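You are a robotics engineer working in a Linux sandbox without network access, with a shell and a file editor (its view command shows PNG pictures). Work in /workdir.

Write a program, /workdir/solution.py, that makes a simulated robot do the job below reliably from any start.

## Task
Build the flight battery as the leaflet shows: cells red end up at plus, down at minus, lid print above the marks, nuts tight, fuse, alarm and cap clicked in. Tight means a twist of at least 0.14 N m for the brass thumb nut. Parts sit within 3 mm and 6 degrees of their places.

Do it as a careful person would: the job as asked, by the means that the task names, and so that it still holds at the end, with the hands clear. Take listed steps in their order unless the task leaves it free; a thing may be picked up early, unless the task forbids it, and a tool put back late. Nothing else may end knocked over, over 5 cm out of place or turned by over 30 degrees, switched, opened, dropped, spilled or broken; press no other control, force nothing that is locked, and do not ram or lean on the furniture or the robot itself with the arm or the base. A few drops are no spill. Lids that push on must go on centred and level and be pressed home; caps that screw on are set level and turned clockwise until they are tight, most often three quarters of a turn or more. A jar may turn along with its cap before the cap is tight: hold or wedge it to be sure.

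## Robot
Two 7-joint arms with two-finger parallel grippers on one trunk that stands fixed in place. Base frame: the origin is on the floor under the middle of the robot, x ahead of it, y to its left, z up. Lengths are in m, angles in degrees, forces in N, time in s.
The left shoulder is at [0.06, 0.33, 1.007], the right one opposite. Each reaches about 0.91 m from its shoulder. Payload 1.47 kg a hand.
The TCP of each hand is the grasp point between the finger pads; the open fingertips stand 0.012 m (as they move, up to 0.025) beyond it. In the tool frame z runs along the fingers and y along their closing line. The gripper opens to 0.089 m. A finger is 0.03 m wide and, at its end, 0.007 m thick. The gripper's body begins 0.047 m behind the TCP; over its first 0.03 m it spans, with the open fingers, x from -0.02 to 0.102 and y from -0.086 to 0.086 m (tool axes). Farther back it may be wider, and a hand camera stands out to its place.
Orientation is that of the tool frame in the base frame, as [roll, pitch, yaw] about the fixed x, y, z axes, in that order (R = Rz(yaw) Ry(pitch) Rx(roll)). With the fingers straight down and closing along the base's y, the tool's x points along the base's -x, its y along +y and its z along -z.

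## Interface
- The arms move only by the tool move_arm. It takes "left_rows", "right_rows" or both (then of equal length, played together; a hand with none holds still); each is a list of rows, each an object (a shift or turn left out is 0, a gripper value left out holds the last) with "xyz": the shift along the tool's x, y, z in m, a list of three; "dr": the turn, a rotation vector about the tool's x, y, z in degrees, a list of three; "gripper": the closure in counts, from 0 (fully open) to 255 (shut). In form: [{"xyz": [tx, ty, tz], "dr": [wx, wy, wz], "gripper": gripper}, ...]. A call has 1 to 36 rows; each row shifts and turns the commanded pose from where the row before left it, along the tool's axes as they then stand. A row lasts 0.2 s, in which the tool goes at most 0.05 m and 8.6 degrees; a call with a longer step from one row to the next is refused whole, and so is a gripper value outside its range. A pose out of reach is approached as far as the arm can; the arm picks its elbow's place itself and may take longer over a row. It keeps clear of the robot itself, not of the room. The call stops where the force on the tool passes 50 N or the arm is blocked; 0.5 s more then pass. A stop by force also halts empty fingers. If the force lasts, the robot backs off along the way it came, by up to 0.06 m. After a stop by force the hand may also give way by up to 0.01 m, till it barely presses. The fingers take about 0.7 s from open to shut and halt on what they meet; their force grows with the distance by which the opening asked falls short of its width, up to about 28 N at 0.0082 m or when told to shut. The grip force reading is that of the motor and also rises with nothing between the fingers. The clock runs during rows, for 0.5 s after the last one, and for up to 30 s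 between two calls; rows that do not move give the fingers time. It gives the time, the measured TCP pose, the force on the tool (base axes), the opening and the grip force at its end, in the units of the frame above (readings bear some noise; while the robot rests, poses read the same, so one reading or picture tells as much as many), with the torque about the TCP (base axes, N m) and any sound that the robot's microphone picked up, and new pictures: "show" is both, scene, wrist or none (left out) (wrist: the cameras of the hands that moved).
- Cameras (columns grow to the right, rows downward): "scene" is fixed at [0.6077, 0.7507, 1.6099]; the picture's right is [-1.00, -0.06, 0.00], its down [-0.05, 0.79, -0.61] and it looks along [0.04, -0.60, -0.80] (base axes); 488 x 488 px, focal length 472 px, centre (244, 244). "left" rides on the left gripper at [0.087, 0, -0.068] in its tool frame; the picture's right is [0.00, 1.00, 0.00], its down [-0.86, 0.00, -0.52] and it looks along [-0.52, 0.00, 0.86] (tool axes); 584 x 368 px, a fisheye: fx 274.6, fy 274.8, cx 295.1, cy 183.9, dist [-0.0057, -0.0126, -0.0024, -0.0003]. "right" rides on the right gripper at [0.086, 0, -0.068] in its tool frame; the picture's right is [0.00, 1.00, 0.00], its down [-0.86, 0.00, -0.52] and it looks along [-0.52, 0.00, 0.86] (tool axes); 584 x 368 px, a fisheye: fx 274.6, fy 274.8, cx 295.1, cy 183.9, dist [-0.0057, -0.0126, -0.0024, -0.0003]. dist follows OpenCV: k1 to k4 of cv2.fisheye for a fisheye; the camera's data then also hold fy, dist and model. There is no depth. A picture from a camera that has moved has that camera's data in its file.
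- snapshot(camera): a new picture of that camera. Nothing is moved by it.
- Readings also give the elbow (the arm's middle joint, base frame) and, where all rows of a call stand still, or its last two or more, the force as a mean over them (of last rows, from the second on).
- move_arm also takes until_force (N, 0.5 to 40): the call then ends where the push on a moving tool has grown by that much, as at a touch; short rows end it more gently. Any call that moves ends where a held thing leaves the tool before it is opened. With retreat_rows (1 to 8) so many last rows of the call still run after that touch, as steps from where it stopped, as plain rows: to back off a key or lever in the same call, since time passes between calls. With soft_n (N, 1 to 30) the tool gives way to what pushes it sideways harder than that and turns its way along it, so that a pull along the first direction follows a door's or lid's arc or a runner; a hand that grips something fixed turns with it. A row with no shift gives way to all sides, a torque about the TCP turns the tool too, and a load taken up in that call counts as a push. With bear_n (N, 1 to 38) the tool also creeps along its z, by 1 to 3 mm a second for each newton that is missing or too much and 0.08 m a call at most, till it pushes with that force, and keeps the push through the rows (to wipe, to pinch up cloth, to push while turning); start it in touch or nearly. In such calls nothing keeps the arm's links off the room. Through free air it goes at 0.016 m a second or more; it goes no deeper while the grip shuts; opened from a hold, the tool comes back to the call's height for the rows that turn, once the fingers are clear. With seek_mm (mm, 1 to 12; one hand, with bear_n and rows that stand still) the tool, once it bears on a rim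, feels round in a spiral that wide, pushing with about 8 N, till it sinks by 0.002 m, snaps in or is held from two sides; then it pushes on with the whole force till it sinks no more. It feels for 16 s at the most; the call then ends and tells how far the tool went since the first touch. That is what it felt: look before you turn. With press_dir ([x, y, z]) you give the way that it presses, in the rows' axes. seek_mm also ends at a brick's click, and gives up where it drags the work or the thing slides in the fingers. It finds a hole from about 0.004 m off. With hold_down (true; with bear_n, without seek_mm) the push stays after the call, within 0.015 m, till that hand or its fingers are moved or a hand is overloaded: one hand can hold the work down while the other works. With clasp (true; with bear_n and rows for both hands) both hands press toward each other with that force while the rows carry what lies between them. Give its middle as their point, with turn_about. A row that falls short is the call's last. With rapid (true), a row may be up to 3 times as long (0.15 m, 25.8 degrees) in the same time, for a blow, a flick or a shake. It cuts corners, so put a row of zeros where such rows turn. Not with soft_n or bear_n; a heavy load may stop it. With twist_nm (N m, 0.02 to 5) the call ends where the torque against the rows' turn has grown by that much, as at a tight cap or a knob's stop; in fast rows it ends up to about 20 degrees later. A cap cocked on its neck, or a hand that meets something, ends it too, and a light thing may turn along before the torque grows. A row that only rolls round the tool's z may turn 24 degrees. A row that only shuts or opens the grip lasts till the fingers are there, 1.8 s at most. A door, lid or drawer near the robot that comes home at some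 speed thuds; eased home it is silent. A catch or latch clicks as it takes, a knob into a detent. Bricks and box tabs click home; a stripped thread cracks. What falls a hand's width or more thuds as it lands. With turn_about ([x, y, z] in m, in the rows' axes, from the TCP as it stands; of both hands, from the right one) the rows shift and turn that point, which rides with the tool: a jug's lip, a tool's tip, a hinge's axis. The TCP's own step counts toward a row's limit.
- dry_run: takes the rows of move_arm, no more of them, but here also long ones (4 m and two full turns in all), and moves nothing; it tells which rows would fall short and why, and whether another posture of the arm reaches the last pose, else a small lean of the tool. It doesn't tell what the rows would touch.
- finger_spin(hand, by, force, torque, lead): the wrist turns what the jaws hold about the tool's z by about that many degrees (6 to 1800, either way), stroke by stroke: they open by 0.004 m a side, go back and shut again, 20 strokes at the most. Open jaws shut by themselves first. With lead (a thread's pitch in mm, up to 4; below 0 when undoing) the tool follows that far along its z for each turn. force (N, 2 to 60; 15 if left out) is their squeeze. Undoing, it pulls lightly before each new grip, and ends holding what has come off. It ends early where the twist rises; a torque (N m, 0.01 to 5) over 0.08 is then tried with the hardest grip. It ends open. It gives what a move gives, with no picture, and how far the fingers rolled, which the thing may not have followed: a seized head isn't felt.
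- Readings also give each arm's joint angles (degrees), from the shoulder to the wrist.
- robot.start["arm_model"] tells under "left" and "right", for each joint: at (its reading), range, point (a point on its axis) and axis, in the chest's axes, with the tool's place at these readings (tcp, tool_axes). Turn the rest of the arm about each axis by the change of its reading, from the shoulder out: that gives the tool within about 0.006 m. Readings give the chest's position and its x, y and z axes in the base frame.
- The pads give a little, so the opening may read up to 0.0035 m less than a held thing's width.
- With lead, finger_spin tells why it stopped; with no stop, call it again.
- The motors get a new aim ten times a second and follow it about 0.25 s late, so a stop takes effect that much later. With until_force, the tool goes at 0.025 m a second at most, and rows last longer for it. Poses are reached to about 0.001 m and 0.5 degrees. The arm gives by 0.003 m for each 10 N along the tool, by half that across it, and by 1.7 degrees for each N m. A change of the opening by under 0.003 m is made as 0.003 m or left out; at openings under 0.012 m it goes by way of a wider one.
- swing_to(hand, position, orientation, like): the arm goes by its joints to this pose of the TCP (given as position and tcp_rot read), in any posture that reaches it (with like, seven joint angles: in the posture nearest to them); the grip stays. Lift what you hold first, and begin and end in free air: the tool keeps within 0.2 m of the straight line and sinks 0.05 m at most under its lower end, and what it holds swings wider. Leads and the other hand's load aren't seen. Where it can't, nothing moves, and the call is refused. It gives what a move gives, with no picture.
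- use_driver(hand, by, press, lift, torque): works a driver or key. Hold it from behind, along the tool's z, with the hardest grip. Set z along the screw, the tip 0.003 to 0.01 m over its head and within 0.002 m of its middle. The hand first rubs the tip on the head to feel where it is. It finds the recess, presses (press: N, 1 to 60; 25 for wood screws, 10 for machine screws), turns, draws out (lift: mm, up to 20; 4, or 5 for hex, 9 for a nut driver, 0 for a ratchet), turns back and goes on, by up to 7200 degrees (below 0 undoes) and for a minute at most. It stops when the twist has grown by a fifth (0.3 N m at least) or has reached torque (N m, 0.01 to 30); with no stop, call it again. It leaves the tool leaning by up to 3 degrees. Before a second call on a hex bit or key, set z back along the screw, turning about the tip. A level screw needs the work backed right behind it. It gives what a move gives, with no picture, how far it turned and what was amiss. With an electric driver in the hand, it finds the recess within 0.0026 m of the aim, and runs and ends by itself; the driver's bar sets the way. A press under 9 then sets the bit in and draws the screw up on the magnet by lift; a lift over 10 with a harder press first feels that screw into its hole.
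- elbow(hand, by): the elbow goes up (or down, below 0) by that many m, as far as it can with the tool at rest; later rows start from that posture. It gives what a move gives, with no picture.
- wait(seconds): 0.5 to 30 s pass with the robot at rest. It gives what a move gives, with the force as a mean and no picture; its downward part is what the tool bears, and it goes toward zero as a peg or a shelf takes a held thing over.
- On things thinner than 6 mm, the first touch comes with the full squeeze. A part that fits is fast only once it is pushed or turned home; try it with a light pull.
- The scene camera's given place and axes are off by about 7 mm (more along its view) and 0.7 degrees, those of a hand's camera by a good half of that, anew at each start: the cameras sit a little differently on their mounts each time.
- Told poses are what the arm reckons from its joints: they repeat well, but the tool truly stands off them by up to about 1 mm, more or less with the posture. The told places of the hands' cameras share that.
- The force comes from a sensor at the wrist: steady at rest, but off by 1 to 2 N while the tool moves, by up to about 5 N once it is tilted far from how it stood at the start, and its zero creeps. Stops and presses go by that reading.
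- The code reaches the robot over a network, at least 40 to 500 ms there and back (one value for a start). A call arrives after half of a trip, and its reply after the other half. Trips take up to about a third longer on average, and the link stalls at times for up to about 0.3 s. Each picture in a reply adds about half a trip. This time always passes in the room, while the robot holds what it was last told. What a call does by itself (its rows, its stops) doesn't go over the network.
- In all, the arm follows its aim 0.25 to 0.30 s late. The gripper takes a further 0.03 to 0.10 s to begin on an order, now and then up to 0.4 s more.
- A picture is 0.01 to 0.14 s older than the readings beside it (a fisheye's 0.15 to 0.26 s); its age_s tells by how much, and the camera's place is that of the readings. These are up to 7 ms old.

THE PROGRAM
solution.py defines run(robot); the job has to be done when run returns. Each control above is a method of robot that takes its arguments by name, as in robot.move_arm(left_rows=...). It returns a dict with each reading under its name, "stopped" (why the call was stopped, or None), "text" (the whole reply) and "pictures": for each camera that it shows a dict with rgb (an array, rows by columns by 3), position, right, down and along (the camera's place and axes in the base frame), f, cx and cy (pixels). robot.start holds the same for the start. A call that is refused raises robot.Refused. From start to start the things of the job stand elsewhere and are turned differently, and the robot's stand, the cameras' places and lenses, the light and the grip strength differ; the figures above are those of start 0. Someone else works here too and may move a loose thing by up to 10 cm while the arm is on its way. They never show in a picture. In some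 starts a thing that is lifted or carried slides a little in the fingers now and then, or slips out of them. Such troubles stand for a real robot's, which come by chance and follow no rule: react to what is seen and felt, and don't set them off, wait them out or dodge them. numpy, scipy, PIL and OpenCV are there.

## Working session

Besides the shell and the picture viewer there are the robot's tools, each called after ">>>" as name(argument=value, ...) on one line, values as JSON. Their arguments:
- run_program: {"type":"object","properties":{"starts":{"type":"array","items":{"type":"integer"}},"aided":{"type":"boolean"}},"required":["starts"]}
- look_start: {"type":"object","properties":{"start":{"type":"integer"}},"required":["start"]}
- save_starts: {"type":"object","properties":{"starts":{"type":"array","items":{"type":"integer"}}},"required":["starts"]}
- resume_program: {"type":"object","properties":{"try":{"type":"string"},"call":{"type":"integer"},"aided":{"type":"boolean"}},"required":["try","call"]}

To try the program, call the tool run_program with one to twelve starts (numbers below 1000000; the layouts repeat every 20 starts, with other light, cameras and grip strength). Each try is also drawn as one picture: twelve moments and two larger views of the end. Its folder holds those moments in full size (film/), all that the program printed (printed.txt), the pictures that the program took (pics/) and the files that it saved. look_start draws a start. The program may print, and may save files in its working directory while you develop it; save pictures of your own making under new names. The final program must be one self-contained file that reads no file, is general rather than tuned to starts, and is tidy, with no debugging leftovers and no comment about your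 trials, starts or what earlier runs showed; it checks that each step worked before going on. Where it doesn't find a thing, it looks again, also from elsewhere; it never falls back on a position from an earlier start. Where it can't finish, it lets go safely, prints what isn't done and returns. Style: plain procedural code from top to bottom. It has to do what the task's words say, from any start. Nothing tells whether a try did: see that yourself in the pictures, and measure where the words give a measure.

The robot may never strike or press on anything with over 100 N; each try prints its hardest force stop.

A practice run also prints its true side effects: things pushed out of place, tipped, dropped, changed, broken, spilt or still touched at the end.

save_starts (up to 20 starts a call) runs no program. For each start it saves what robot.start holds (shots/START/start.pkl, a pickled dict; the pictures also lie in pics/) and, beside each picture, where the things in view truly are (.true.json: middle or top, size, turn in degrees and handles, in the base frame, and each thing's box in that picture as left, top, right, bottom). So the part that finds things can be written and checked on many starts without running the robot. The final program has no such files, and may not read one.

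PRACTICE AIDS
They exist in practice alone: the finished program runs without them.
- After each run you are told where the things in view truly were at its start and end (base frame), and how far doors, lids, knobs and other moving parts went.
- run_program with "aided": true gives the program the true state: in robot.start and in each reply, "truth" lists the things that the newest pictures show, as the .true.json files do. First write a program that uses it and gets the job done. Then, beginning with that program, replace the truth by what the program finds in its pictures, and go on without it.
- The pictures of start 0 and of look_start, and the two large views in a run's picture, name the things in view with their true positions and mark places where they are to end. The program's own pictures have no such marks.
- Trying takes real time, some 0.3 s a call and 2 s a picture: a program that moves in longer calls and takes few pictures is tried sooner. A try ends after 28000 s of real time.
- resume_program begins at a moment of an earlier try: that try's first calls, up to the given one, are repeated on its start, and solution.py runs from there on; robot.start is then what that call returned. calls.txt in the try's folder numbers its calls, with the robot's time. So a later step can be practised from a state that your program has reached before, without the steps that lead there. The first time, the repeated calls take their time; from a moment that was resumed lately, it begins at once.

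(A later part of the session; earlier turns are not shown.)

```bash
cd /workdir/dev; cat src/g_task.py
```

```text
# ---------------------------------------------------------------- the base

def read_marks(base, views):
    """Which wells are marked plus, from -x on, once the base's pose has the marks toward -y. None if unseen."""
    patch = np.moveaxis(np.mgrid[-7:7.1:1, -21:-20, 3:15.1:1], 0, -1).reshape(-1, 3) * MM
    for view, angle in product(views, (0, 180)):
        pose = base["pose"] @ frame(rotation=turn(Z, angle))
        points = carry(pose, patch + np.outer(WELLS, X)[:, None] * MM)
        eye, pixels = view["camera"][:3, 3], pixels_of(view, points)
        if (unit(eye - pose[:3, 3]) @ pose[:3, 1] < -0.35 and in_picture(view, pixels).all()
                and not blocked(eye, points.reshape(-1, 3), all_but(base) + view["hands"]).any()):
            red, green, _ = np.moveaxis(np.log(sample(view["rgb"], pixels) + 8.0), 2, 0)
            mark = green < np.median(green) - 0.2
            if (mark.mean(1) > 0.04).all():
                base["pose"] = pose
                return list(((red - green - np.median(red - green)) * mark).sum(1) / mark.sum(1) > 0.1)
    return None


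def find_marks(robot):
    """Looks at the base's long sides in turn until its marks are read, and begins the pack with it."""
    base, = require(of_kind("base"), "the base is not to be seen")
    spot = carry(base["pose"], 0.01 * Z)
    for side, hand in product(sorted((base["pose"][:3, 1], -base["pose"][:3, 1]), key=lambda side: side[0]), HANDS):
        marks = spot + 0.023 * side + np.outer(WELLS, base["pose"][:3, 0]) * MM
        park(robot, OTHER[hand])
        if take_viewpoint(robot, hand, viewpoints(hand, spot, 0.18, lambda sights: -8 * sights @ unit(side + 0.7 * Z),
                                                  marks, things)):
            views = pictures(robot, hand)
            require(is_there([base], views, PACK_DOUBT, 0.42), "the base is not where it was")
            if plus := read_marks(base, views):
                base["fitted"] = None
                return plus
    raise Setback("the base's marks are not to be seen")


def site_for(base):
    """The best pose for the base, crosswise in front of the robot where both hands reach all of it,
    and the small parts that lie in the way there."""
    small = [thing for thing in things if is_small(thing)]
    places = resting_places(base, [turn(Z, yaw) for yaw in range(50, 131, 10)],
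                            list(product(np.arange(0.56, 0.65, 0.015), np.arange(-0.09, 0.091, 0.015))),
                            0.008, all_but(base, *small))
    best, site = np.inf, (None, [])
    for pose, room in places:
        cost = np.linalg.norm(pose[:2, 3] - (0.585, 0)) + 0.08 * abs(pose[0, 0]) - min(room, 0.04)
        if cost < best:
            rooms = [gap(base["shape"], pose, cloud_of([thing]), 0.05) for thing in small]
            cost += sum(0.06 if room < 0.028 else 0.05 - room for room in rooms)
            if cost < best:
                best, site = cost, (pose, [thing for thing, room in zip(small, rooms) if room < 0.028])
    return site


def bring_base_near(robot):
    base, = require(of_kind("base"), "the base is not to be seen")
    pose, in_the_way = site_for(base)
    require(pose is not None, "there is no room for the base")
    for thing in in_the_way:
        views = inspect(robot, thing)
        transfer(robot, thing, views, plan_transfer(thing, *staging_choices(thing, Z, pose[:3, 3], 0.17)))
    views, goals = inspect(robot, base), np.array([pose, pose @ frame(rotation=turn(Z, 180))])
    transfer(robot, base, views, plan_transfer(base, goals, np.zeros(2)))
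    inspect(robot, base)
    return True


# ---------------------------------------------------------------- the rack

def borne_by(rack):
    plate = rack["shape"]["blocks"][0]
    return [thing for thing in all_but(rack)
            if (np.abs(carry(inverse(rack["pose"]), middle_of(thing))) < plate["half"])[:2].all()]


def slide_rack(robot, rack, cost_of):
    """Takes the rack by an empty holder and slides it, with what it bears, by the cheapest shift that is free."""
    riders = borne_by(rack)
    shift = free_shift(rack, cloud_of(all_but(rack, *riders)), cost_of)
    plan = require(plan_transfer(rack, shifted(rack["pose"], shift)[None], np.zeros(1)), "the rack is out of reach")
    grasp(robot, rack, plan, [])
    hand, before = plan["hand"], rack["pose"]
    homes.setdefault("rack", before)
    move(robot, hand, shifted(commanded(hand), shift), pace=5 * MM, until_force=15)
    for thing in riders:
        thing["pose"] = rack["pose"] @ inverse(before) @ thing["pose"]
    let_go(robot, hand, plan["release"])


def draw_rack_near(robot, panel):
    """Slides the rack nearer if it holds this panel out of an upright hand's reach: a leaning hand would wedge
    the panel in its holder. Gives whether it did."""
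    rack, = require(of_kind("rack"), "the rack is not to be seen")
    upright = [thing for thing in borne_by(rack) if thing["kind"] == "panel" and abs(thing["pose"][2, 2]) > 0.95]
    if not any(thing is panel for thing in upright) or beyond_reach(middle_of(panel)) < 6 * MM:
        return False
    slide_rack(robot, rack, lambda shift: np.linalg.norm(shift) + sum(
        5 * beyond_reach(middle_of(thing) + shift) for thing in upright))
    return True


def put_rack_back(robot):
    """Gives whether the rack lies where it did; if not, slides it there."""
    rack, = require(of_kind("rack"), "the rack is not to be seen")
    home = homes.get("rack", rack["pose"])
    if apart(rack["pose"], home) < 0.02:
        return True
    slide_rack(robot, rack, lambda shift: apart(shifted(rack["pose"], shift), home))
    return False


# ---------------------------------------------------------------- fitting

# How high over its seat a part is set right on its way in, in mm; the last is just over the rim that takes it.
STATIONS = {"cell": (76, 17), "grid": (55,), "link": (10,), "panel": (54,), "lid": (30,), "nut": (18,),
            "fuse": (13,), "alarm": (11,), "cap": (12,)}
# How high over its seat a part stays until it is spun or pressed home.
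PROUD = {"nut": 4 * MM, "fuse": 4.5 * MM, "alarm": 2 * MM, "cap": 2 * MM}
PITCH = 0.8 * MM
TIGHT = 0.2  # N m


def seat(kind, host, x, y, z, inverted=False):
    return {"kind": kind, "host": host, "pose": frame(np.array([x, y, z]) * MM, turn(Y, 180 * inverted))}


def seats_of(plus):
    """The parts' places in the leaflet's order, each on the part that takes it."""
    return [*[seat("cell", "base", x, 0, 6 if up else 76, not up) for x, up in zip(WELLS, plus)],
            seat("grid", "base", 0, 0, 71), *[seat("link", "grid", x, 0, 5) for x in WINDOWS],
            *[seat("panel", "base", 0, y, 7) for y in (-16.2, 16.2)], seat("lid", "base", 0, 0, 96),
            *[seat("nut", "lid", x, 0, 12) for x in (-STUD, STUD)],
            *[seat(plug, "lid", x, 0, 20) for plug, x in SOCKETS.items()]]


def over(place, local, height):
    """The pose that high over a seat, for a part whose pose on its host is given."""
    return shifted(host_of(place)["pose"] @ local, height * Z)


def side_step(place):
    """Where a long part is held while it is set right, so that it does not hide the pack from its hand's camera."""
    across = host_of(place)["pose"][:3, 1]
    if place["kind"] == "panel":
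        return across * place["pose"][1, 3]
    return across * np.sign(across[0]) * 0.04 * (place["kind"] in ("grid", "lid"))


def watch(robot, hand, place, local):
    """Brings the other hand's camera to where it sees the held part and its seat from the side."""
    thing, other = holding[hand]["thing"], OTHER[hand]
    height = STATIONS[thing["kind"]][-1] * MM
    lowest = carry(over(place, local, height), thing["shape"]["skin"])
    marks = lowest[lowest[:, 2] < lowest[:, 2].min() + 0.012]
    marks = marks[::max(len(marks) // 30, 1)]
    spot, stand = marks.mean(0) + 0.01 * Z, tool_for(hand, over(place, local, height))
    working = [{**hand_thing(hand), "pose": shifted(stand, shift)} for shift in (side_step(place), 0 * Z, -height * Z)]
    own = unit(((stand @ CAMERA)[:3, 3] - spot) * (1, 1, 0))

    def wish(sights):
        return 3 * np.abs(sights[:, 2] - 0.5) + 5 * (unit(sights * (1, 1, 0)) @ own) ** 2

    return take_viewpoint(robot, other, viewpoints(other, spot, 0.15 + 0.3 * thing["shape"]["radius"], wish, marks,
                                                   all_but(thing) + working[:1], working))


def follow_studs(views):
    """Moves the pack by what the tips of its studs show, in pictures that have just been measured."""
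    before = of_kind("base")[0]["pose"]
    studs, views = new_thing("studs", before), [{**view, "camera": view["refined"]} for view in views]
    (good, count), = measure([[studs]], views, [spread((0.7, 0.7, 0.1), 0.03)], [spread(0.02, 0.01)] * len(views), (3, 2, 2))
    for thing in things:
        if "fitted" in thing and good > 0.4 * count:
            thing["pose"] = studs["pose"] @ inverse(before) @ thing["pose"]


def misfit(thing, goal):
    """How far aside of a goal the worst corner of a thing is."""
    corners = thing["shape"]["corners"]
    return np.linalg.norm((carry(thing["pose"], corners) - carry(goal, corners))[:, :2], axis=1).max()


def align(robot, hands, place, local, height):
    """Measures the held part against the pack, and moves it until it stands right at that height."""
    hand, kind = hands[0], place["kind"]
    thing, grip = holding[hand]["thing"], holding[hand]["grip"]
    for again in range(4):
        goal = shifted(over(place, local, height), side_step(place))
        if again and misfit(thing, goal) < 1.5 * MM:
            break
        require(not move(robot, hand, tool_for(hand, goal), pace=8 * MM), "the hand met something")
        views = pictures(robot, *hands)
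        shares = measure_held(hand, views, [pack_with(host_of(place))], [PACK_DOUBT])
        require(shares[0] > 0.3, f"the {kind} is not to be seen in the fingers")
        require(shares[1] > 0.4, "the pack is not where it was")
        if kind in ("grid", "lid", "nut"):
            follow_studs(views)
        require(hand_room(grip["width"] + 2 * MM, tool_for(hand, over(place, local, 0)), cloud_of(all_but(thing))) > -MM,
                f"the {kind} has slid too far in the fingers")


def offer(robot, hand, place, local):
    """Carries the held part over the pack, high enough to miss it if it has been shifted, and then down to just
    over its seat. Gives the hands whose cameras watch it."""
    thing, heights = holding[hand]["thing"], np.array(STATIONS[place["kind"]]) * MM
    for again in (False, True):
        goal = shifted(over(place, local, heights[0]), side_step(place))
        extra = max(0.14 - height_of(thing["shape"], goal), 0.02)
        require(any(travel(robot, hand, raised(hand, tool_for(hand, goal), height)) for height in (extra, extra + 0.03, 0.015)),
                "there is no clear way to the pack")
        if again or is_there(pack_with(), pictures(robot, hand), PACK_DOUBT):
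            break
        find_pack(look_over_table(robot, 0))
    hands = (hand, OTHER[hand]) if watch(robot, hand, place, local) else (hand,)
    align(robot, hands, place, local, heights[0] + 0.012)
    if len(heights) > 1:
        move(robot, hand, tool_for(hand, over(place, local, heights[0])), pace=5 * MM)
        require(not move(robot, hand, tool_for(hand, over(place, local, heights[1])), pace=4 * MM, until_force=5),
                f"the {place['kind']} met something on its way in")
    return hands


def height_over(thing, place):
    return thing["pose"][2, 3] - over(place, place["pose"], 0)[2, 3]


def has_snapped():
    return any("snap" in sound or "click" in sound for sound in sounds)


def press(robot, hand, home, rim, most):
    """Pushes a plug down, harder step by step, till it snaps in or stays as high as a rim. The arm bends aside
    under the load and would tip the pack, so each step gives way to that. Gives how high over its home the tool got."""
    aim = commanded(hand)
    unloaded = np.array(note(robot.wait(seconds=0.5))[hand + "_contact_force"])
    for _ in range(40):
        force, height = readings[hand + "_contact_force"] - unloaded, tool(hand)[2, 3] - home
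        if has_snapped() or force[2] > (9 if height > rim else most) or height < -2.5 * MM:
            break
        aims[hand], aim = aim, shifted(aim, np.r_[0.25 * force[:2], -1.2] * MM)
        move(robot, hand, aim)
    aims[hand] = aim
    move(robot, hand, tool(hand), pace=3 * MM)
    return height


def lower_in(robot, hands, place, local):
    """Lowers the held part into its place, trying a little aside where it meets a rim."""
    hand, height, rest = hands[0], STATIONS[place["kind"]][-1] * MM, PROUD.get(place["kind"], 0)
    for attempt in range(14):
        if attempt % 2 == 0:
            align(robot, hands, place, local, height)
        aside = turn(Z, 137 * attempt) @ X * 0.45 * MM * np.sqrt(max(attempt - 1, 0) / 2)
        stand = shifted(tool_for(hand, over(place, local, height)), aside)
        move(robot, hand, stand, pace=8 * MM)
        move(robot, hand, shifted(stand, (rest - height - 3 * MM) * Z), pace=max(MM, height / 33), until_force=4)
        left = height_over(holding[hand]["thing"], place)
        if place["kind"] in SOCKETS:
            left = press(robot, hand, stand[2, 3] - height, rest + 2.3 * MM, 26)
        if left < rest + 2.3 * MM:
            return
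        move(robot, hand, stand, pace=4 * MM)
    raise Setback(f"the {place['kind']} does not go in")


def sits(thing, place, views, doubts, proud=0.0):
    """Measures a part that has been let go. Gives whether it stands straight on its seat, or up to so much higher."""
    height = np.clip(height_over(thing, place), 0, proud)
    pack, middle = pack_with(host_of(place)), frame(thing["shape"]["middle"])
    thing["pose"] = over(place, place["pose"], height)
    (good, count), _ = measure([[thing], pack], views, [spread(1.5, 2), PACK_DOUBT], doubts[:len(views)], WIDE_REACHES)
    error = twist_between(over(place, place["pose"], 0) @ middle, thing["pose"] @ middle)
    return (good > 0.4 * count and np.linalg.norm(error[:2]) < 2.5 * MM and np.linalg.norm(error[3:]) < 6 * DEGREE
            and -2.5 * MM < height_over(thing, place) < proud + 2.3 * MM)


def seen_to_sit(robot, thing, place, proud=0.0):
    return sits(thing, place, close_views(robot, thing, 2), [spread(1, 0.3)] * 2, proud)


# ---------------------------------------------------------------- making fast

def stand_over(robot, thing, place, height, opening):
    """Brings the handier arm upright over a part that stands in its place. Gives that hand, and the tool pose
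    that has the fingertips so high over the part's lower end."""
    along = host_of(place)["pose"][:3, 0]
    heading, spot = np.degrees(np.arctan2(along[1], along[0])), thing["pose"][:3, 3] + (height + 0.07) * Z
    poses = [frame(spot, pointing(heading + angle, 0)) for angle in (0, 180)]
    options = [(strain(angles) + 3 * stretch(hand, pose), hand, pose) for hand, pose in product(HANDS, poses)
               if (angles := posture(hand, pose)) is not None]
    for _, hand, pose in sorted(options, key=lambda option: option[0]):
        park(robot, OTHER[hand])
        set_opening(robot, hand, 0.06)
        if travel(robot, hand, pose):
            proud = np.clip(height_over(thing, place), 0, PROUD[thing["kind"]])
            require(sits(thing, place, pictures(robot, hand), VIEW_DOUBTS, PROUD[thing["kind"]]),
                    f"the {thing['kind']} is not in its place")
            set_opening(robot, hand, opening)
            stand = frame(over(place, place["pose"], proud + height + tip_at(opening))[:3, 3], pose[:3, :3])
            move(robot, hand, shifted(stand, 0.02 * Z), pace=0.01)
            return hand, stand
    raise Setback("there is no clear way to the pack")


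def spin(robot, nut, place, degrees):
    """Spins a nut on its stud by so much at the most. Gives whether it came tight."""
    hand, stand = stand_over(robot, nut, place, 6 * MM, 0.036)
    reached, tight = feel_way(robot, hand, stand) < 2 * MM, False
    aims.pop(hand, None)
    while reached and degrees > 100 and not tight:
        reply = note(robot.finger_spin(hand=hand, by=min(degrees, 1080), force=15, torque=TIGHT, lead=PITCH / MM))
        degrees -= min(degrees, 1080)
        tight = "rose to the torque" in (reply["stopped"] or "")
    let_go(robot, hand, 0.036)
    require(reached, "the fingers do not get round the nut")
    return tight


def run_down(robot, nut, place):
    """Spins a nut nearly down to the lid, as one tight nut alone would lever the lid's other end up.
    Gives whether it went down."""
    for _ in range(3):
        if height_over(nut, place) > 1.8 * MM:
            spin(robot, nut, place, 360 * (min(height_over(nut, place), PROUD["nut"]) - 0.8 * MM) / PITCH)
            nut["pose"] = over(place, place["pose"], 1.5 * MM)
            require(seen_to_sit(robot, nut, place, PROUD["nut"]), "the nut is not on its stud")
    return height_over(nut, place) < 2.5 * MM


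def tighten_nuts(robot):
    one, other = of_kind("nut")
    for nut in (one, other, one):
        require(spin(robot, nut, nut["fitted"], 2160), "a nut does not come tight")
    return all(seen_to_sit(robot, nut, nut["fitted"]) for nut in (one, other))


def press_home(robot, plug, place):
    """Pushes a plug down with the shut fingertips. Gives whether it snapped in."""
    hand, stand = stand_over(robot, plug, place, plug["shape"]["edges"][0][:, 2].max(), 0)
    home = stand[2, 3] - np.clip(height_over(plug, place), 0, PROUD[plug["kind"]])
    move(robot, hand, stand, pace=1 * MM, until_force=4)
    press(robot, hand, home, np.inf, 36)
    rise(robot, hand, 0.04)
    return has_snapped()


def make_fast(robot, thing, place):
    """Spins or presses home what needs it, and takes the part into the pack."""
    kind = thing["kind"]
    if kind == "nut":
        thing["placed"] = run_down(robot, thing, place)
        require(thing["placed"], "the nut does not take the thread")
    elif kind in SOCKETS:
        thing["placed"] = has_snapped() or press_home(robot, thing, place)
        require(thing["placed"], f"the {kind} does not click in")
        thing["pose"] = over(place, place["pose"], 0)
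    thing["fitted"] = place
    return True


# ---------------------------------------------------------------- the job

def insert(robot, plan, place, local):
    """Fits the held part and looks whether it sits."""
    hand, kind = plan["hand"], place["kind"]
    thing, hands = holding[hand]["thing"], offer(robot, hand, place, local)
    lower_in(robot, hands, place, local)
    let_go(robot, hand, plan["release"])
    require(kind in SOCKETS and has_snapped() or sits(thing, place, pictures(robot, *hands), VIEW_DOUBTS, PROUD.get(kind, 0)),
            f"the {kind} does not sit in its place")


def advance(robot, place):
    """Takes the handiest loose part for a seat and fits it, or sets it where a better grip can be had.
    Gives whether the seat is filled."""
    kind, up, host = place["kind"], place["pose"][2, :3], host_of(place)["pose"]
    loose = require([thing for thing in of_kind(kind) if "fitted" not in thing], f"no loose {kind} is to be seen")
    thing = min(loose, key=lambda thing: angle_between(thing["pose"][2, :3], up) / 100 + middle_of(thing)[0]
                + 0.1 * thing.get("tries", 0) - 9 * over_pack(middle_of(thing)))
    thing["tries"], thing["up"], before = thing.get("tries", 0) + 1, up, thing["pose"]
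    if thing.pop("placed", True) and sameness(kind, before, host @ place["pose"]) < 0.012:
        if seen_to_sit(robot, thing, place, PROUD.get(kind, 0)):
            return make_fast(robot, thing, place)
        thing["pose"] = before
    if kind == "panel" and draw_rack_near(robot, thing):
        return False
    views, goals = inspect(robot, thing), host @ place["pose"] @ symmetries(kind)
    way_in = side_step(place) + (STATIONS[kind][0] + 25) * MM * Z
    fallen = not is_small(thing) and (abs(thing["pose"][2, 2]) < 0.95 if kind == "panel" else thing["pose"][2, 2] < 0.7)
    if plan := plan_transfer(thing, goals, np.zeros(len(goals)), way_in):
        pick(robot, thing, plan, views)
    elif fallen and (plans := plan_handover(thing, goals, way_in)):
        hand_over(robot, thing, views, *plans)
        plan = plans[1]
    else:
        if not fallen and (plan := plan_staging(thing, up, goals, way_in)):
            transfer(robot, thing, views, plan)
        else:
            drag(robot, thing)
        thing["tries"] -= 2
        return False
    insert(robot, plan, place, inverse(host) @ plan["goal"])
    return make_fast(robot, thing, place)


def free_hands(robot):
    """Sets down what is held and withdraws both arms."""
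    for hand in HANDS:
        if hand in holding:
            put_away(robot, hand)
    for hand in HANDS:
        if not is_parked(hand):
            travel(robot, hand, raised(hand, tool(hand), 0.05), False)
    for hand in HANDS * 2:
        park(robot, hand)


def persist(robot, step, *arguments):
    """Repeats a step until it gives its result. After a setback the hands are freed and the table is looked
    over again, each time from a little elsewhere."""
    trouble = None
    shunned.clear()
    for attempt in range(10):
        try:
            if trouble:
                free_hands(robot)
                take_stock(robot, 0.035 * (attempt % 3 - 1))
                trouble = None
            if result := step(robot, *arguments):
                return result
        except (Setback, robot.Refused) as setback:
            trouble = setback
    raise Setback(trouble or "it does not get any further")


def get_bearings(robot):
    """Finds how the cameras sit, and then what lies on the table."""
    free_hands(robot)
    for hand in HANDS:
        require(hand in mounts or calibrate_camera(robot, hand), f"the {hand} camera does not show its fingers")
    for aside in (0, 0.035, -0.035):
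        if any(len(of_kind(kind)) < count for kind, count in STOCK.items()):
            take_stock(robot, aside)
    return True


def build(robot, seats):
    last_nut = [place for place in seats if place["kind"] == "nut"][-1]
    for place in seats:
        if not any(thing.get("fitted") is place for thing in things):
            persist(robot, advance, place)
            if place is last_nut:
                persist(robot, tighten_nuts)
    persist(robot, put_rack_back)


def run(robot):
    note(robot.start)
    try:
        persist(robot, get_bearings)
        persist(robot, bring_base_near)
        build(robot, seats_of(persist(robot, find_marks)))
    except Setback as setback:
        fitted = [thing["kind"] for thing in pack_parts()]
        missing = [f"{count - fitted.count(kind)} {kind}" for kind, count in STOCK.items()
                   if kind not in BOARDS and fitted.count(kind) < count]
        print(f"Not done: {setback}. Still to fit: {', '.join(missing)}.")
    for _ in range(2):
        try:
            return free_hands(robot)
        except Setback:
            for hand in list(holding):
                feel_way(robot, hand, shifted(tool(hand), -0.2 * Z), 3)
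                let_go(robot, hand, min(readings[hand + "_gripper_width"] + 0.012, OPEN))
```

```bash
cd /workdir/dev; cat src/c_vision.py
```

```text
# ---------------------------------------------------------------- pictures

# Against the table's grey: log red/green, log blue/green, their spreads, least and most brightness.
COLOURS = {
    "table": (0.0, 0.0, 0.04, 0.05, 0.76, 1.15), "wood": (0.21, -0.36, 0.04, 0.08, 0.65, 1.55),
    "orange": (0.5, -0.53, 0.09, 0.14, 0.4, 1.8), "red": (1.0, -0.1, 0.2, 0.12, 0.65, 1.7),
    "brass": (0.26, -0.88, 0.06, 0.17, 0.55, 1.3), "yellow": (0.26, -1.08, 0.05, 0.2, 1.15, 2.0),
    "lime": (0.02, -0.56, 0.05, 0.13, 0.6, 1.8), "green": (-0.6, -0.58, 0.15, 0.11, 0.5, 1.4),
    "blue": (-0.4, 0.35, 0.17, 0.11, 0.45, 1.5), "slate": (0.0, 0.02, 0.05, 0.06, 0.25, 0.68),
    "black": (0.0, -0.01, 0.06, 0.08, 0.0, 0.45), "steel": (0.0, 0.0, 0.06, 0.07, 1.12, 2.0),
    "white": (0.04, -0.06, 0.06, 0.07, 1.1, 2.2),
}
NAMES = list(COLOURS)
WORTH = 120  # edge points err alike, so a body counts for no more than this many in one picture
CROSS = cv2.getStructuringElement(cv2.MORPH_CROSS, (3, 3))


def project(view, points):
    """Pixels of points given in the camera's frame."""
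    x, y, z = points[..., 0], points[..., 1], points[..., 2]
    fx, fy, cx, cy, *dist = view["lens"]
    off = np.sqrt(x * x + y * y) + 1e-9
    angle = np.arctan2(off, z)
    square = angle * angle
    scale = angle / off * (1 + square * (dist[0] + square * (dist[1] + square * (dist[2] + square * dist[3]))))
    return np.stack([cx + fx * x * scale, cy + fy * y * scale], -1).astype(points.dtype)


def pixels_of(view, points):
    return project(view, carry(inverse(view["camera"]), points))


def in_picture(view, pixels, border=4):
    limit = np.array(view["rgb"].shape[1::-1]) - 1 - border
    return (((pixels > border) & (pixels < limit)).all(-1)
            & (np.linalg.norm(pixels - view["lens"][2:4], axis=-1) < view["lens"][0] - border))


def sample(image, pixels, how=cv2.INTER_LINEAR):
    return cv2.remap(image, np.asarray(pixels, np.float32), None, how)


@lru_cache(maxsize=None)
def coarse_rays(lens, size):
    """The rays of a picture at half its size, in the camera's frame."""
    rows, columns = np.mgrid[0.5:size[0]:2, 0.5:size[1]:2]
    x, y = (columns - lens[2]) / lens[0], (rows - lens[3]) / lens[1]
    angle = off = np.hypot(x, y) + 1e-9
    for _ in range(8):
        angle = off / np.polyval([*lens[:3:-1], 1], angle ** 2)
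    return np.dstack([x / off * np.sin(angle), y / off * np.sin(angle), np.cos(angle)]).astype(np.float32)


def hand_thing(hand):
    return {"kind": "hand", "shape": hand_shape(round(readings[hand + "_gripper_width"] / MM)), "pose": tool(hand)}


def tool(hand):
    rotation = Rotation.from_euler("xyz", readings[hand + "_tcp_rot"], degrees=True).as_matrix()
    return frame(readings[hand + "_position"], rotation)


def view_from(hand, picture):
    axes = Rotation.from_matrix(np.transpose([picture["right"], picture["down"], picture["along"]])).as_matrix()
    own = hand_thing(hand)
    own["shape"] = {**own["shape"], "blocks": own["shape"]["blocks"][:-4]}
    return {"rgb": np.asarray(picture["rgb"]), "hands": [own, hand_thing(OTHER[hand])], "hand": hand,
            "width": readings[hand + "_gripper_width"],
            "lens": tuple(map(float, (picture["f"], picture["fy"], picture["cx"], picture["cy"], *picture["dist"]))),
            "camera": frame(picture["position"], axes) @ mounts.get(hand, np.eye(4))}


def table_grey(view):
    """The colour of the bare table, from the plain pixels whose rays end on it."""
    rays = coarse_rays(view["lens"], view["rgb"].shape[:2]) @ view["camera"][:3, :3].T
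    spots = view["camera"][:3, 3] + rays * (TABLE - view["camera"][2, 3]) / np.minimum(rays[..., 2:], -1e-3)
    rgb = view["rgb"][::2, ::2].astype(np.float32)
    plain = (np.abs(spots[..., :2] - (0.7, 0)) < (0.2, 0.6)).all(-1) & (np.ptp(rgb, axis=2) < 0.25 * rgb.max(2))
    plain &= rgb[..., 1] > 0.6 * np.percentile(rgb[..., 1], 70)
    if plain.mean() > 0.08:
        whites[view["hand"]] = np.median(rgb[plain], axis=0)
    return whites.get(view["hand"], np.full(3, 110, np.float32))


def likeness(view):
    """For each colour, how like it each pixel is, from 0 to 255."""
    if "likeness" not in view:
        rgb = cv2.GaussianBlur(view["rgb"].astype(np.float32), (0, 0), 0.6) / table_grey(view)
        red, green, blue = np.log(np.moveaxis(rgb, 2, 0) + 0.1)
        light = np.log(rgb.max(2) + 0.01)
        layers = []
        for warm, cool, warm_spread, cool_spread, least, most in COLOURS.values():
            beyond = np.clip(light, float(np.log(least + 0.01)), float(np.log(most))) - light
            square = ((red - green - warm) / warm_spread) ** 2 + ((blue - green - cool) / cool_spread) ** 2
            layers.append((255 / (1 + (square + (beyond / 0.06) ** 2) / 8) ** 4).astype(np.uint8))
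        view["likeness"] = np.array(layers)
    return view["likeness"]


def paint(view, thing):
    """Adds a thing to what a picture is expected to show."""
    eye, shape = inverse(thing["pose"]) @ view["camera"], thing["shape"]
    points = carry(inverse(eye), shape["edges"][0])
    pixels = project(view, points[points[:, 2] > 0]) / 2
    if len(pixels):
        (left, top), (right, bottom) = np.maximum([pixels.min(0) - 2, pixels.max(0) + 3], 0).astype(int)
        rays, label, depth = (image[top:bottom, left:right] for image in (
            coarse_rays(view["lens"], view["rgb"].shape[:2]), view["label"], view["depth"]))
        far, found = (a.reshape(depth.shape) for a in
                      cast(shape["blocks"], eye[:3, 3], rays.reshape(-1, 3) @ eye[:3, :3].T))
        nearer = far < depth
        depth[nearer] = (far + 0.02 * (found == 0) * (thing["kind"] in BOARDS))[nearer]
        label[nearer] = np.array([NAMES.index(b["colour"]) if b["colour"] != "hole" else 0
                                  for b in shape["blocks"]])[found[nearer]]


def expect(views, known):
    """Sets what the pictures should show with only the known things there."""
    for view in views:
        inside = in_picture(view, project(view, coarse_rays(view["lens"], view["rgb"].shape[:2])))
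        view["label"], view["depth"] = np.zeros(inside.shape, np.uint8), np.float32(2) * inside
        for thing in known + view["hands"]:
            paint(view, thing)


def evidence(view, colours):
    """How much better each colour explains the pixels than the known things do, and those things' distances."""
    like = likeness(view)
    label, depth = (cv2.resize(view[name], like.shape[:0:-1], interpolation=cv2.INTER_NEAREST)
                    for name in ("label", "depth"))
    known = np.maximum(np.take_along_axis(like, label[None], 0)[0], like[0]).astype(np.float32)
    gains = []
    for colour in colours:
        own, rival = like[NAMES.index(colour)], known if colour == "wood" else np.maximum(known, like[1]) + 3
        gain = (own - rival) / (own + rival + 5)
        # Blur takes about a pixel off each coloured patch.
        gains.append(gain if colour in ("slate", "black", "wood") else cv2.dilate(gain, CROSS))
    return gains, depth


# ---------------------------------------------------------------- finding parts by their colours

def blocked(eye, points, others, slack=MM):
    """Which points the other things hide from the eye."""
    rays, far = unit(points - eye), np.linalg.norm(points - eye, axis=1)
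    hidden = np.zeros(len(points), bool)
    for other in others:
        offset, back = middle_of(other) - eye, inverse(other["pose"])
        near = np.linalg.norm(offset - rays * np.clip(rays @ offset, 0, far)[:, None], axis=1)
        near = near < other["shape"]["radius"]
        if near.any():
            depth = cast(other["shape"]["blocks"], carry(back, eye), rays[near] @ back[:3, :3].T)[0]
            hidden[near] |= depth < far[near] - slack
    return hidden


def likely_spots(kind, views, count, near, within):
    """The places over the table where a kind's colour shows unexplained in most pictures."""
    shape = shape_of(kind)
    colour = KEY_COLOURS.get(kind, shape["blocks"][0]["colour"])
    step = 4 * MM
    plan = np.moveaxis(np.mgrid[0.46:0.96:step, -0.66:0.66:step], 0, -1).astype(np.float32)
    heights = {"cell": (13, 40), "panel": (6, 52)}.get(kind, (20,) if stands_level(kind) else (5, 10, 15))
    shelves = (28, 62, 84, 102, 116) if pack_parts() else ()  # heights at which a part may lie on the pack
    points = np.stack([np.dstack([plan, np.full(plan.shape[:2], TABLE + h * MM, np.float32)]) for h in heights + shelves])
    allowed = np.linalg.norm(points[..., :2] - near[:2], axis=-1) < within
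    allowed[len(heights):] &= over_pack(points[len(heights):])
    total, seen = np.zeros((2,) + points.shape[:-1], np.float32)
    for view in views:
        (gain,), depth = evidence(view, [colour])
        for layer, spots in enumerate(carry(inverse(view["camera"]).astype(np.float32), points)):
            pixels = project(view, spots)
            visible = sample(depth, pixels, cv2.INTER_NEAREST) > np.linalg.norm(spots, axis=-1)
            total[layer] += sample(gain, pixels) * visible
            seen[layer] += visible
    blur = np.clip(0.3 * shape["radius"] / step, 1, 14) if kind != "cell" else 1.5
    strength = np.maximum(total / (seen + 0.5), 0)
    strength = ndimage.gaussian_filter(strength, (0, blur, blur)) * allowed
    peaks = np.argwhere((strength == ndimage.maximum_filter(strength, (3, 5, 5))) & (strength > 0.1 * strength.max()))
    return [points[tuple(peak)] for peak in sorted(peaks, key=lambda peak: -strength[tuple(peak)])[:count]]


def views_of(views, spot, radius):
    """The nearest few pictures that show a place."""
    usable = [view for view in views if in_picture(view, pixels_of(view, spot), -radius / 2 / MM)]
    return sorted(usable, key=lambda view: np.linalg.norm(view["camera"][:3, 3] - spot))[:4]


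def scorer(shape, usable, spot):
    """A function that gives, for poses near the spot, the picture area explained and the area shown."""
    colours, starts = np.unique(shape["colours"], return_index=True)
    layers = [evidence(view, colours) for view in usable]

    def score(poses):
        explained, shown = np.zeros((2, len(poses)))
        for view, (gains, depth) in zip(usable, layers):
            seen = (inverse(view["camera"]) @ poses).astype(np.float32)
            points = shape["points"] @ seen[:, :3, :3].transpose(0, 2, 1) + seen[:, None, :3, 3]
            middles = seen[:, :3, :3] @ shape["middle"] + seen[:, :3, 3]
            sights = (-np.einsum("nij,ni->nj", seen[:, :3, :3], middles) @ SIGHTS.T).argmax(1)
            pixels, far = project(view, points), np.sqrt(np.einsum("...i,...i", points, points))
            areas = shape["areas"][sights] * (sample(depth, pixels, cv2.INTER_NEAREST) > far - 2 * MM)
            areas *= (float(np.linalg.norm(view["camera"][:3, 3] - spot)) / far) ** 2
            for gain, first, last in zip(gains, starts, [*starts[1:], None]):
                explained += (sample(gain, pixels[:, first:last]) * areas[:, first:last]).sum(1)
            shown += areas.sum(1)
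        return explained / max(len(usable), 1), shown / max(len(usable), 1)
    return score


def height_of(shape, poses):
    """How far each pose holds a body above the table and the boards; below 0 where it sinks in."""
    points = shape["corners"] @ poses[..., :3, :3].swapaxes(-1, -2) + poses[..., None, :3, 3]
    heights = points[..., 2] - TABLE
    for board in things:
        if board["kind"] in BOARDS and board["shape"] is not shape:
            plate = distance_to(board["shape"]["blocks"][0], carry(inverse(board["pose"]), points))
            heights = np.minimum(heights, plate)
    return heights.min(-1)


def climb(shape, merit, poses, steps, free=(1, 1, 1, 1, 1, 1)):
    """Improves each pose by trial steps along and about its axes; gives the poses best first."""
    levers = np.sqrt((shape["half"] ** 2).sum() - shape["half"] ** 2)
    moves = np.diag(np.r_[1, 1, 1, 1.3 / levers])[np.array(free, bool)]
    pivot, rows = frame(shape["middle"]), np.arange(len(poses))
    merits = merit(poses)
    for step in steps:
        trials = poses[:, None] @ (pivot @ twisted(np.r_[moves, -moves] * step) @ inverse(pivot))
        found = merit(trials.reshape(-1, 4, 4)).reshape(len(poses), -1)
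        ahead, behind = np.hsplit(found, 2)
        bend = np.maximum(2 * merits[:, None] - ahead - behind, 1e-6)
        joint = poses @ pivot @ twisted(np.clip((ahead - behind) / 2 / bend, -1, 1) @ moves * step) @ inverse(pivot)
        trials = np.concatenate([trials, joint[:, None], poses[:, None]], 1)
        found = np.c_[found, merit(joint), merits]
        poses, merits = trials[rows, found.argmax(1)], found.max(1)
    return poses[np.argsort(-merits)]


def ways_up(kind):
    """Directions in a part's frame that may point up as it lies."""
    if stands_level(kind):
        return [Z]
    if kind in ("cell", "nut"):
        return [turn(Y, angle) @ Z for angle in range(0, 181, 30)]
    ups = [up for up in product((-1, 0, 1), repeat=3) if any(up) and (up[1], up[0]) >= (0, 0)]
    if kind in ("lid", "grid", "panel"):
        return [np.array(up, float) for up in (*ups, (0, -1, 0)) if np.abs(up).sum() == 1 and not up[0]]
    return unit(np.array(ups, float))


def sameness(kind, one, other):
    """How far apart two poses of a part are, in m, where turns that leave it as it looks don't count."""
    shape = shape_of(kind)
    axes = [Z] if kind in ("cell", "nut") else [X, Y] if kind == "panel" else [X, Z]
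    cosines = [(one[:3, :3] @ axis) @ (other[:3, :3] @ axis) for axis in axes]
    cosines = [c if axis is Z or stands_level(kind) or kind == "lid" else abs(c) for c, axis in zip(cosines, axes)]
    apart = np.linalg.norm(carry(one, shape["middle"]) - carry(other, shape["middle"]))
    return apart + np.arccos(np.clip(min(cosines), -1, 1)) * shape["radius"]


def distinct(kind, poses, count):
    kept = []
    for pose in poses:
        if len(kept) < count and all(sameness(kind, pose, other) > 5 * MM for other in kept):
            kept.append(pose)
    return np.array(kept)


def flipped(shape, pose, axis, degrees):
    return pose @ frame(shape["middle"], turn(axis, degrees)) @ frame(-shape["middle"])


def settled(shape, pose):
    """The pose turned onto its nearest face and let down onto what is under it."""
    down = np.eye(3)[np.abs(pose[2, :3]).argmax()]
    middle = frame(carry(pose, shape["middle"]))
    pose = middle @ frame(rotation=turn_onto(pose[:3, :3] @ down * np.sign(pose[2, :3] @ down), Z)) @ inverse(middle) @ pose
    return shifted(pose, -height_of(shape, shifted(pose, 0.01 * Z)) * Z + 0.01 * Z)


def thing_near(kind, views, spot, guesses=()):
    """The resting thing near the spot that explains the pictures' colours and edges best."""
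    shape = shape_of(kind)
    views = views_of(views, spot, shape["radius"])
    score = scorer(shape, views, spot)
    planar, long = stands_level(kind), shape["radius"] > 0.06
    free = (1, 1, 0, 0, 0, 1) if planar else (1, 1, 1, 1, 1, kind not in ("cell", "nut"))

    def merit(poses):
        height = 0 if planar else height_of(shape, poses) / MM
        return score(poses)[0] - 0.03 * np.maximum(-height - 1, 0) - 0.025 * np.clip(height - 1.5, 0, 8)

    seeds = []
    for up in ways_up(kind):
        poses = np.array([frame(spot, turn(Z, yaw) @ turn_onto(up, Z)) for yaw in range(0, 360, 12)])
        poses = poses @ frame(-shape["middle"])
        sink = carry(poses[0], shape["edges"][0])[:, 2].min() - TABLE - (0 if planar else 4 * MM)
        poses[:, 2, 3] -= min(sink, 0) if over_pack(spot) else sink
        merits = merit(poses)
        peaks = np.flatnonzero((merits >= np.roll(merits, 1)) & (merits >= np.roll(merits, -1)))
        seeds += list(poses[peaks[np.argsort(-merits[peaks])[:4 if planar else 2]]])
    step = np.clip(0.15 * shape["radius"], 2.5 * MM, 12 * MM)
    poses = distinct(kind, climb(shape, merit, np.array(seeds), step * np.array([1, 1, 0.7]), free), 7)
    poses = climb(shape, merit, poses, np.geomspace(0.7 * step, 1.2 * MM, 6), free)
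    if long:
        variants = [poses[0] @ frame(X * shift * MM) for shift in (-50, -25, 25, 50)]
    else:
        variants = [flipped(shape, poses[0], *way) for way in ((Z, 180), (X, 180), (Y, 90), (Y, -90))]
    poses = climb(shape, merit, np.r_[poses, variants], np.array([3, 2, 1.5, 1, 0.7, 0.5]) * MM, free)
    poses = distinct(kind, poses, 3 if planar else 6)
    doubt = spread((8, 8, 0.3), (0.2, 0.2, 4)) if planar else spread(3, 8)
    reaches = (12, 9, 6, 4, 3, 2) if long else (4, 3, 2, 1.5)

    def sharpened(pose):
        thing = new_thing(kind, pose)
        (good, count), = measure([[thing]], views, [doubt], reaches=reaches)
        (explained,), (shown,) = score(thing["pose"][None])
        upright = thing["pose"][2, 2] > 0.96
        return {**thing, "match": explained / (shown + 0.05), "fit": good / (count + 10), "edges": count,
                "merit": merit(thing["pose"][None])[0] + 0.1 * upright}

    merits = merit(poses)
    guesses = [*guesses, settled(shape, poses[0])] if long and not planar else guesses
    found = [sharpened(pose) for pose in [*poses[merits >= merits[0] - 0.25], *guesses]]
    if kind in (*BOARDS, "lid"):
        found += [sharpened(flipped(shape, thing["pose"], Z, 180)) for thing in found[:2]]
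    most = max(thing["edges"] for thing in found) + 10
    for thing in found:
        thing["merit"] += (2 * thing["fit"] - 0.8) * thing["edges"] / most
    return max(found, key=lambda thing: thing["merit"])


def search(kind, views, near, within, tries=3):
    """The best unexplained thing of a kind that the pictures show within a distance of a place, or None."""
    found = []
    for spot in likely_spots(kind, views, tries, near, within):
        thing = thing_near(kind, views, spot)
        if thing["match"] > 0.55 and thing["fit"] > 0.7:
            return thing
        if thing["match"] > 0.2 and thing["fit"] > 0.25:
            found.append(thing)
    return max(found, key=lambda thing: thing["merit"], default=None)


def find_border(views, xs, length):
    """The pose of a straight border on the table's plane that runs roughly along y for that length, or None.
    The xs go from its darker side to its brighter one."""
    ys, steps, found = np.arange(-0.5, 0.5, 4 * MM), 0, []
    for view in views:
        pixels = pixels_of(view, np.concatenate(np.meshgrid(xs, ys, TABLE, indexing="ij"), 2))
        light = sample((view["rgb"] / table_grey(view)).min(2), pixels)
        clear = in_picture(view, pixels) & (light > 0.6)
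        steps += np.clip(light[2:] - light[:-2], 0, 0.15) * (clear[2:] & clear[:-2])
    rows, columns = np.indices((len(xs) - 2, len(ys)))
    for slope in np.arange(-0.45, 0.451, 0.005) if views else ():
        sheared = sample(steps, np.dstack([columns, rows + slope * ys / (xs[1] - xs[0])]))
        means = ndimage.uniform_filter1d(sheared, round(length / np.hypot(1, slope) / (4 * MM)), mode="constant")
        row, column = np.unravel_index(means.argmax(), means.shape)
        found.append((means.max(), xs[row + 1] + slope * ys[column], ys[column], -np.arctan(slope) / DEGREE))
    strength, x, y, heading = max(found, default=(0, 0, 0, 0))
    return frame((x, y, TABLE), turn(Z, heading)) if strength > 0.15 else None


# ---------------------------------------------------------------- measuring by edges

def edge_lines(view, camera, points, tangents):
    """For edge points in the base frame: their pixels, the picture's directions across them, and how many
    pixels they go that way as they move along each axis."""
    back = inverse(camera)
    pixels = project(view, carry(back, points))
    slopes = np.stack([project(view, carry(back, points + 1e-5 * axis)) - pixels for axis in (X, Y, Z)], -1) / 1e-5
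    across = unit(np.einsum("nij,nj->ni", slopes, tangents))[:, ::-1] * (-1, 1)
    return pixels, across, np.einsum("ni,nij->nj", across, slopes)


def rises(view, pixels, across, steps):
    """How the colour changes at steps across each edge point."""
    line = pixels[:, None] + across[:, None] * np.r_[steps[0] - 0.5, steps, steps[-1] + 0.5][:, None]
    corner = np.clip(line.min((0, 1)) - 5, 0, np.array(view["rgb"].shape[1::-1]) - 8).astype(int)
    right, bottom = np.maximum(line.max((0, 1)) + 6, corner + 8).astype(int)
    image = cv2.GaussianBlur(view["rgb"][corner[1]:bottom, corner[0]:right].astype(np.float32), (0, 0), 0.6)
    along = across[:, None, ::-1] * (1, -1)
    profile = sum(sample(image, line - corner + side * along, cv2.INTER_CUBIC) for side in (-0.7, 0.7)) / 2
    return profile[:, 2:] - profile[:, :-2]


def likely_offsets(view, thing, eye, points, lines, reach, ways):
    """The edge points' offsets under the one shift of a thing that puts its colours on the right sides of them.
    The ways are the three directions of that shift, each as long as it is free."""
    pixels, across, slopes = lines
    steps, back, blocks = np.arange(-reach - 4, reach + 4.1, 0.5), inverse(thing["pose"]), thing["shape"]["blocks"]
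    names = np.array([-1 if block["colour"] in ("hole", "steel") else NAMES.index(block["colour"]) for block in blocks] + [-1])
    sides = [names[cast(blocks, carry(back, eye), unit(points + side * unit(slopes) - eye) @ back[:3, :3].T)[1]]
             for side in (-0.6 * MM, 0.6 * MM)]
    votes = 0.06 * np.sqrt(np.minimum(np.linalg.norm(rises(view, pixels, across, steps), axis=2), 60))
    for sign, colours in zip((-1, 1), sides):
        for colour in set(colours[(sides[0] != sides[1]) & (colours >= 0)]):
            rows = (colours == colour) & (sides[0] != sides[1])
            like = sample(likeness(view)[colour], pixels[rows, None] + across[rows, None] * steps[:, None])
            like = np.minimum(like / 80, 1)
            votes[rows] += sign * ndimage.correlate1d(like, np.sign(np.arange(-8, 9)) / 8, mode="nearest")
    shifts = np.mgrid[-7:8, -7:8, -7:8].reshape(3, -1) / 7
    shifts = shifts[:, np.linalg.norm(shifts, axis=0) <= 1]
    offsets = np.clip(slopes @ ways @ shifts * reach / np.median(np.linalg.norm(slopes, axis=1)), -reach - 4, reach + 4)
    met = np.take_along_axis(votes, np.round(2 * (offsets - steps[0])).astype(int), 1).mean(0)
    return offsets[:, (met - 0.04 * (shifts ** 2).sum(0)).argmax()]


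def edge_offsets(view, lines, reach, likely=0, outward=None):
    """How many pixels across each edge point the picture's edge lies, and the weight of that. With outward,
    only steps from dark to light that way count."""
    pixels, across, slopes = lines
    pixels, steps = pixels + across * np.reshape(likely, (-1, 1)), np.arange(-reach - 0.5, reach + 0.6, 0.5)
    rise = rises(view, pixels, across, steps)
    if outward is None:
        rise = np.linalg.norm(rise, axis=2)
    else:
        rise = np.maximum(rise.sum(2) * np.sign((slopes * outward).sum(1))[:, None], 0)
    before, at, after, steps = rise[:, :-2], rise[:, 1:-1], rise[:, 2:], steps[1:-1]
    merit = np.sqrt(at) * (at >= before) * (at >= after) * np.exp(-(steps / reach) ** 2)
    peak = np.arange(len(pixels)), merit.argmax(1)
    offsets = steps[peak[1]] + ((before - after) / 4 / np.minimum(before - 2 * at + after, -1e-6))[peak]
    weights = np.clip((at[peak] - 3) / 15, 0, 1) * (merit[peak] > 0) * in_picture(view, pixels, reach + 3)
    return likely + offsets, weights / (1 + (4 * offsets / reach) ** 2) * (2 / reach) ** 2


def twist_terms(pose, points, slopes):
    """The slopes with a twist of the pose that carries the points."""
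    local = slopes @ pose[:3, :3]
    return np.c_[local, np.cross(carry(inverse(pose), points), local)]


def visible_edges(thing, eye, others):
    points, tangents = outline_samples(thing["shape"], carry(inverse(thing["pose"]), eye))
    points, tangents = carry(thing["pose"], points), tangents @ thing["pose"][:3, :3].T
    keep = ~blocked(eye, points, [thing]) & (np.abs((unit(points - eye) * tangents).sum(1)) < 0.95)
    points, tangents = points[keep], tangents[keep]
    aside = unit(np.cross(tangents, points - eye)) * 0.8 * MM
    keep = ~blocked(eye, np.r_[points + aside, points - aside], others, 3 * MM).reshape(2, -1).any(0)
    return points[keep], tangents[keep]


def measure(groups, views, doubts, view_doubts=None, reaches=(4, 3, 2, 2, 1.5), axes=None):
    """Fits rigid groups of things to the pictures' edges, each camera being free to shift a little. A doubt is a
    group's spread along and about the given axes, else the base's. The first thing of a group counts most;
    for each of those it gives how many edge points fit, and of how many."""
    origins = [frame(middle_of(group[0]), rotation) for group, rotation in zip(groups, axes or [np.eye(3)] * len(groups))]
    members = [(i, thing, inverse(origins[i]) @ thing["pose"]) for i, group in enumerate(groups) for thing in group]
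    origins += [view["camera"] for view in views]
    stiffness = np.concatenate([*doubts, *(view_doubts or [spread(0.4, 0.1)] * len(views))]) ** -2.0
    twists = np.zeros((len(origins), 6))
    for reach in reaches:
        poses = origins @ twisted(twists)
        matrix, pull = np.diag(stiffness), -stiffness * twists.ravel()
        fits = np.zeros((len(groups), 2))
        for (i, thing, _), (j, view) in product(members, enumerate(views, len(groups))):
            first, eye = thing is groups[i][0], poses[j][:3, 3]
            if reach > 4 and not first:
                continue
            points, tangents = visible_edges(thing, eye, all_but(thing) + view["hands"])
            inside = in_picture(view, project(view, carry(inverse(poses[j]), points)), 6)
            points, tangents = points[inside], tangents[inside]
            if len(points):
                lines = edge_lines(view, poses[j], points, tangents)
                ways = origins[i][:3, :3] * doubts[i][:3] / doubts[i][:3].max()
                likely = likely_offsets(view, thing, eye, points, lines, reach, ways) if reach > 4 else 0
                offsets, weights = edge_offsets(view, lines, min(reach, 4), likely)
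                fits[i] += np.multiply(first, (((weights > 0.05) & (np.abs(offsets) < 0.8)).sum(), len(points)))
                weights = weights * WORTH / (WORTH + len(points)) * (1 if first else 0.3)
                terms = np.c_[twist_terms(poses[i], points, lines[2]), -twist_terms(poses[j], points, lines[2])]
                columns = np.r_[6 * i:6 * i + 6, 6 * j:6 * j + 6]
                matrix[np.ix_(columns, columns)] += terms.T @ (terms * weights[:, None])
                pull[columns] += terms.T @ (weights * offsets)
        twists += np.linalg.solve(matrix, pull).reshape(-1, 6)
        for i, thing, offset in members:
            thing["pose"] = origins[i] @ twisted(twists[i]) @ offset
    for view, twist in zip(views, twists[len(groups):]):
        view["refined"] = view["camera"] @ twisted(twist)
    return fits


def calibrate(hand, views):
    """Finds how a camera sits on its mount from the outline of its own fingers at several openings."""
    stiffness, twist = spread(3.5, 0.25) ** -2.0, np.zeros(6)
    for reach in (28, 20, 14, 10, 6, 4, 3, 2, 2, 1.5, 1.5):
        matrix, pull, fits = np.diag(stiffness), -stiffness * twist, []
        for view in views:
            blocks, pose, camera = finger_blocks(view["width"]), view["hands"][0]["pose"], view["camera"] @ twisted(twist)
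            points, tangents = edge_samples(blocks, MM)
            eye = carry(inverse(pose), camera[:3, 3])
            aside = unit(np.cross(tangents, points - eye)) * 0.5 * MM
            one, other = (cast(blocks, eye, unit(points + side * aside - eye))[1] >= 0 for side in (-1, 1))
            keep = (one != other) & (points[:, 2] > tip_at(view["width"]) - 24 * MM)
            outward = (aside * np.where(one, 1, -1)[:, None])[keep] @ pose[:3, :3].T
            points, tangents = carry(pose, points[keep]), tangents[keep] @ pose[:3, :3].T
            lines = edge_lines(view, camera, points, tangents)
            offsets, weights = edge_offsets(view, lines, reach, outward=outward)
            terms = -twist_terms(camera, points, lines[2])
            matrix += terms.T @ (terms * weights[:, None])
            pull += terms.T @ (weights * offsets)
            fits += list((weights > 0.05) & (np.abs(offsets) < 0.8))
        twist += np.linalg.solve(matrix, pull)
    if np.mean(fits) > 0.6:
        mounts[hand] = twisted(twist)
    return hand in mounts
```

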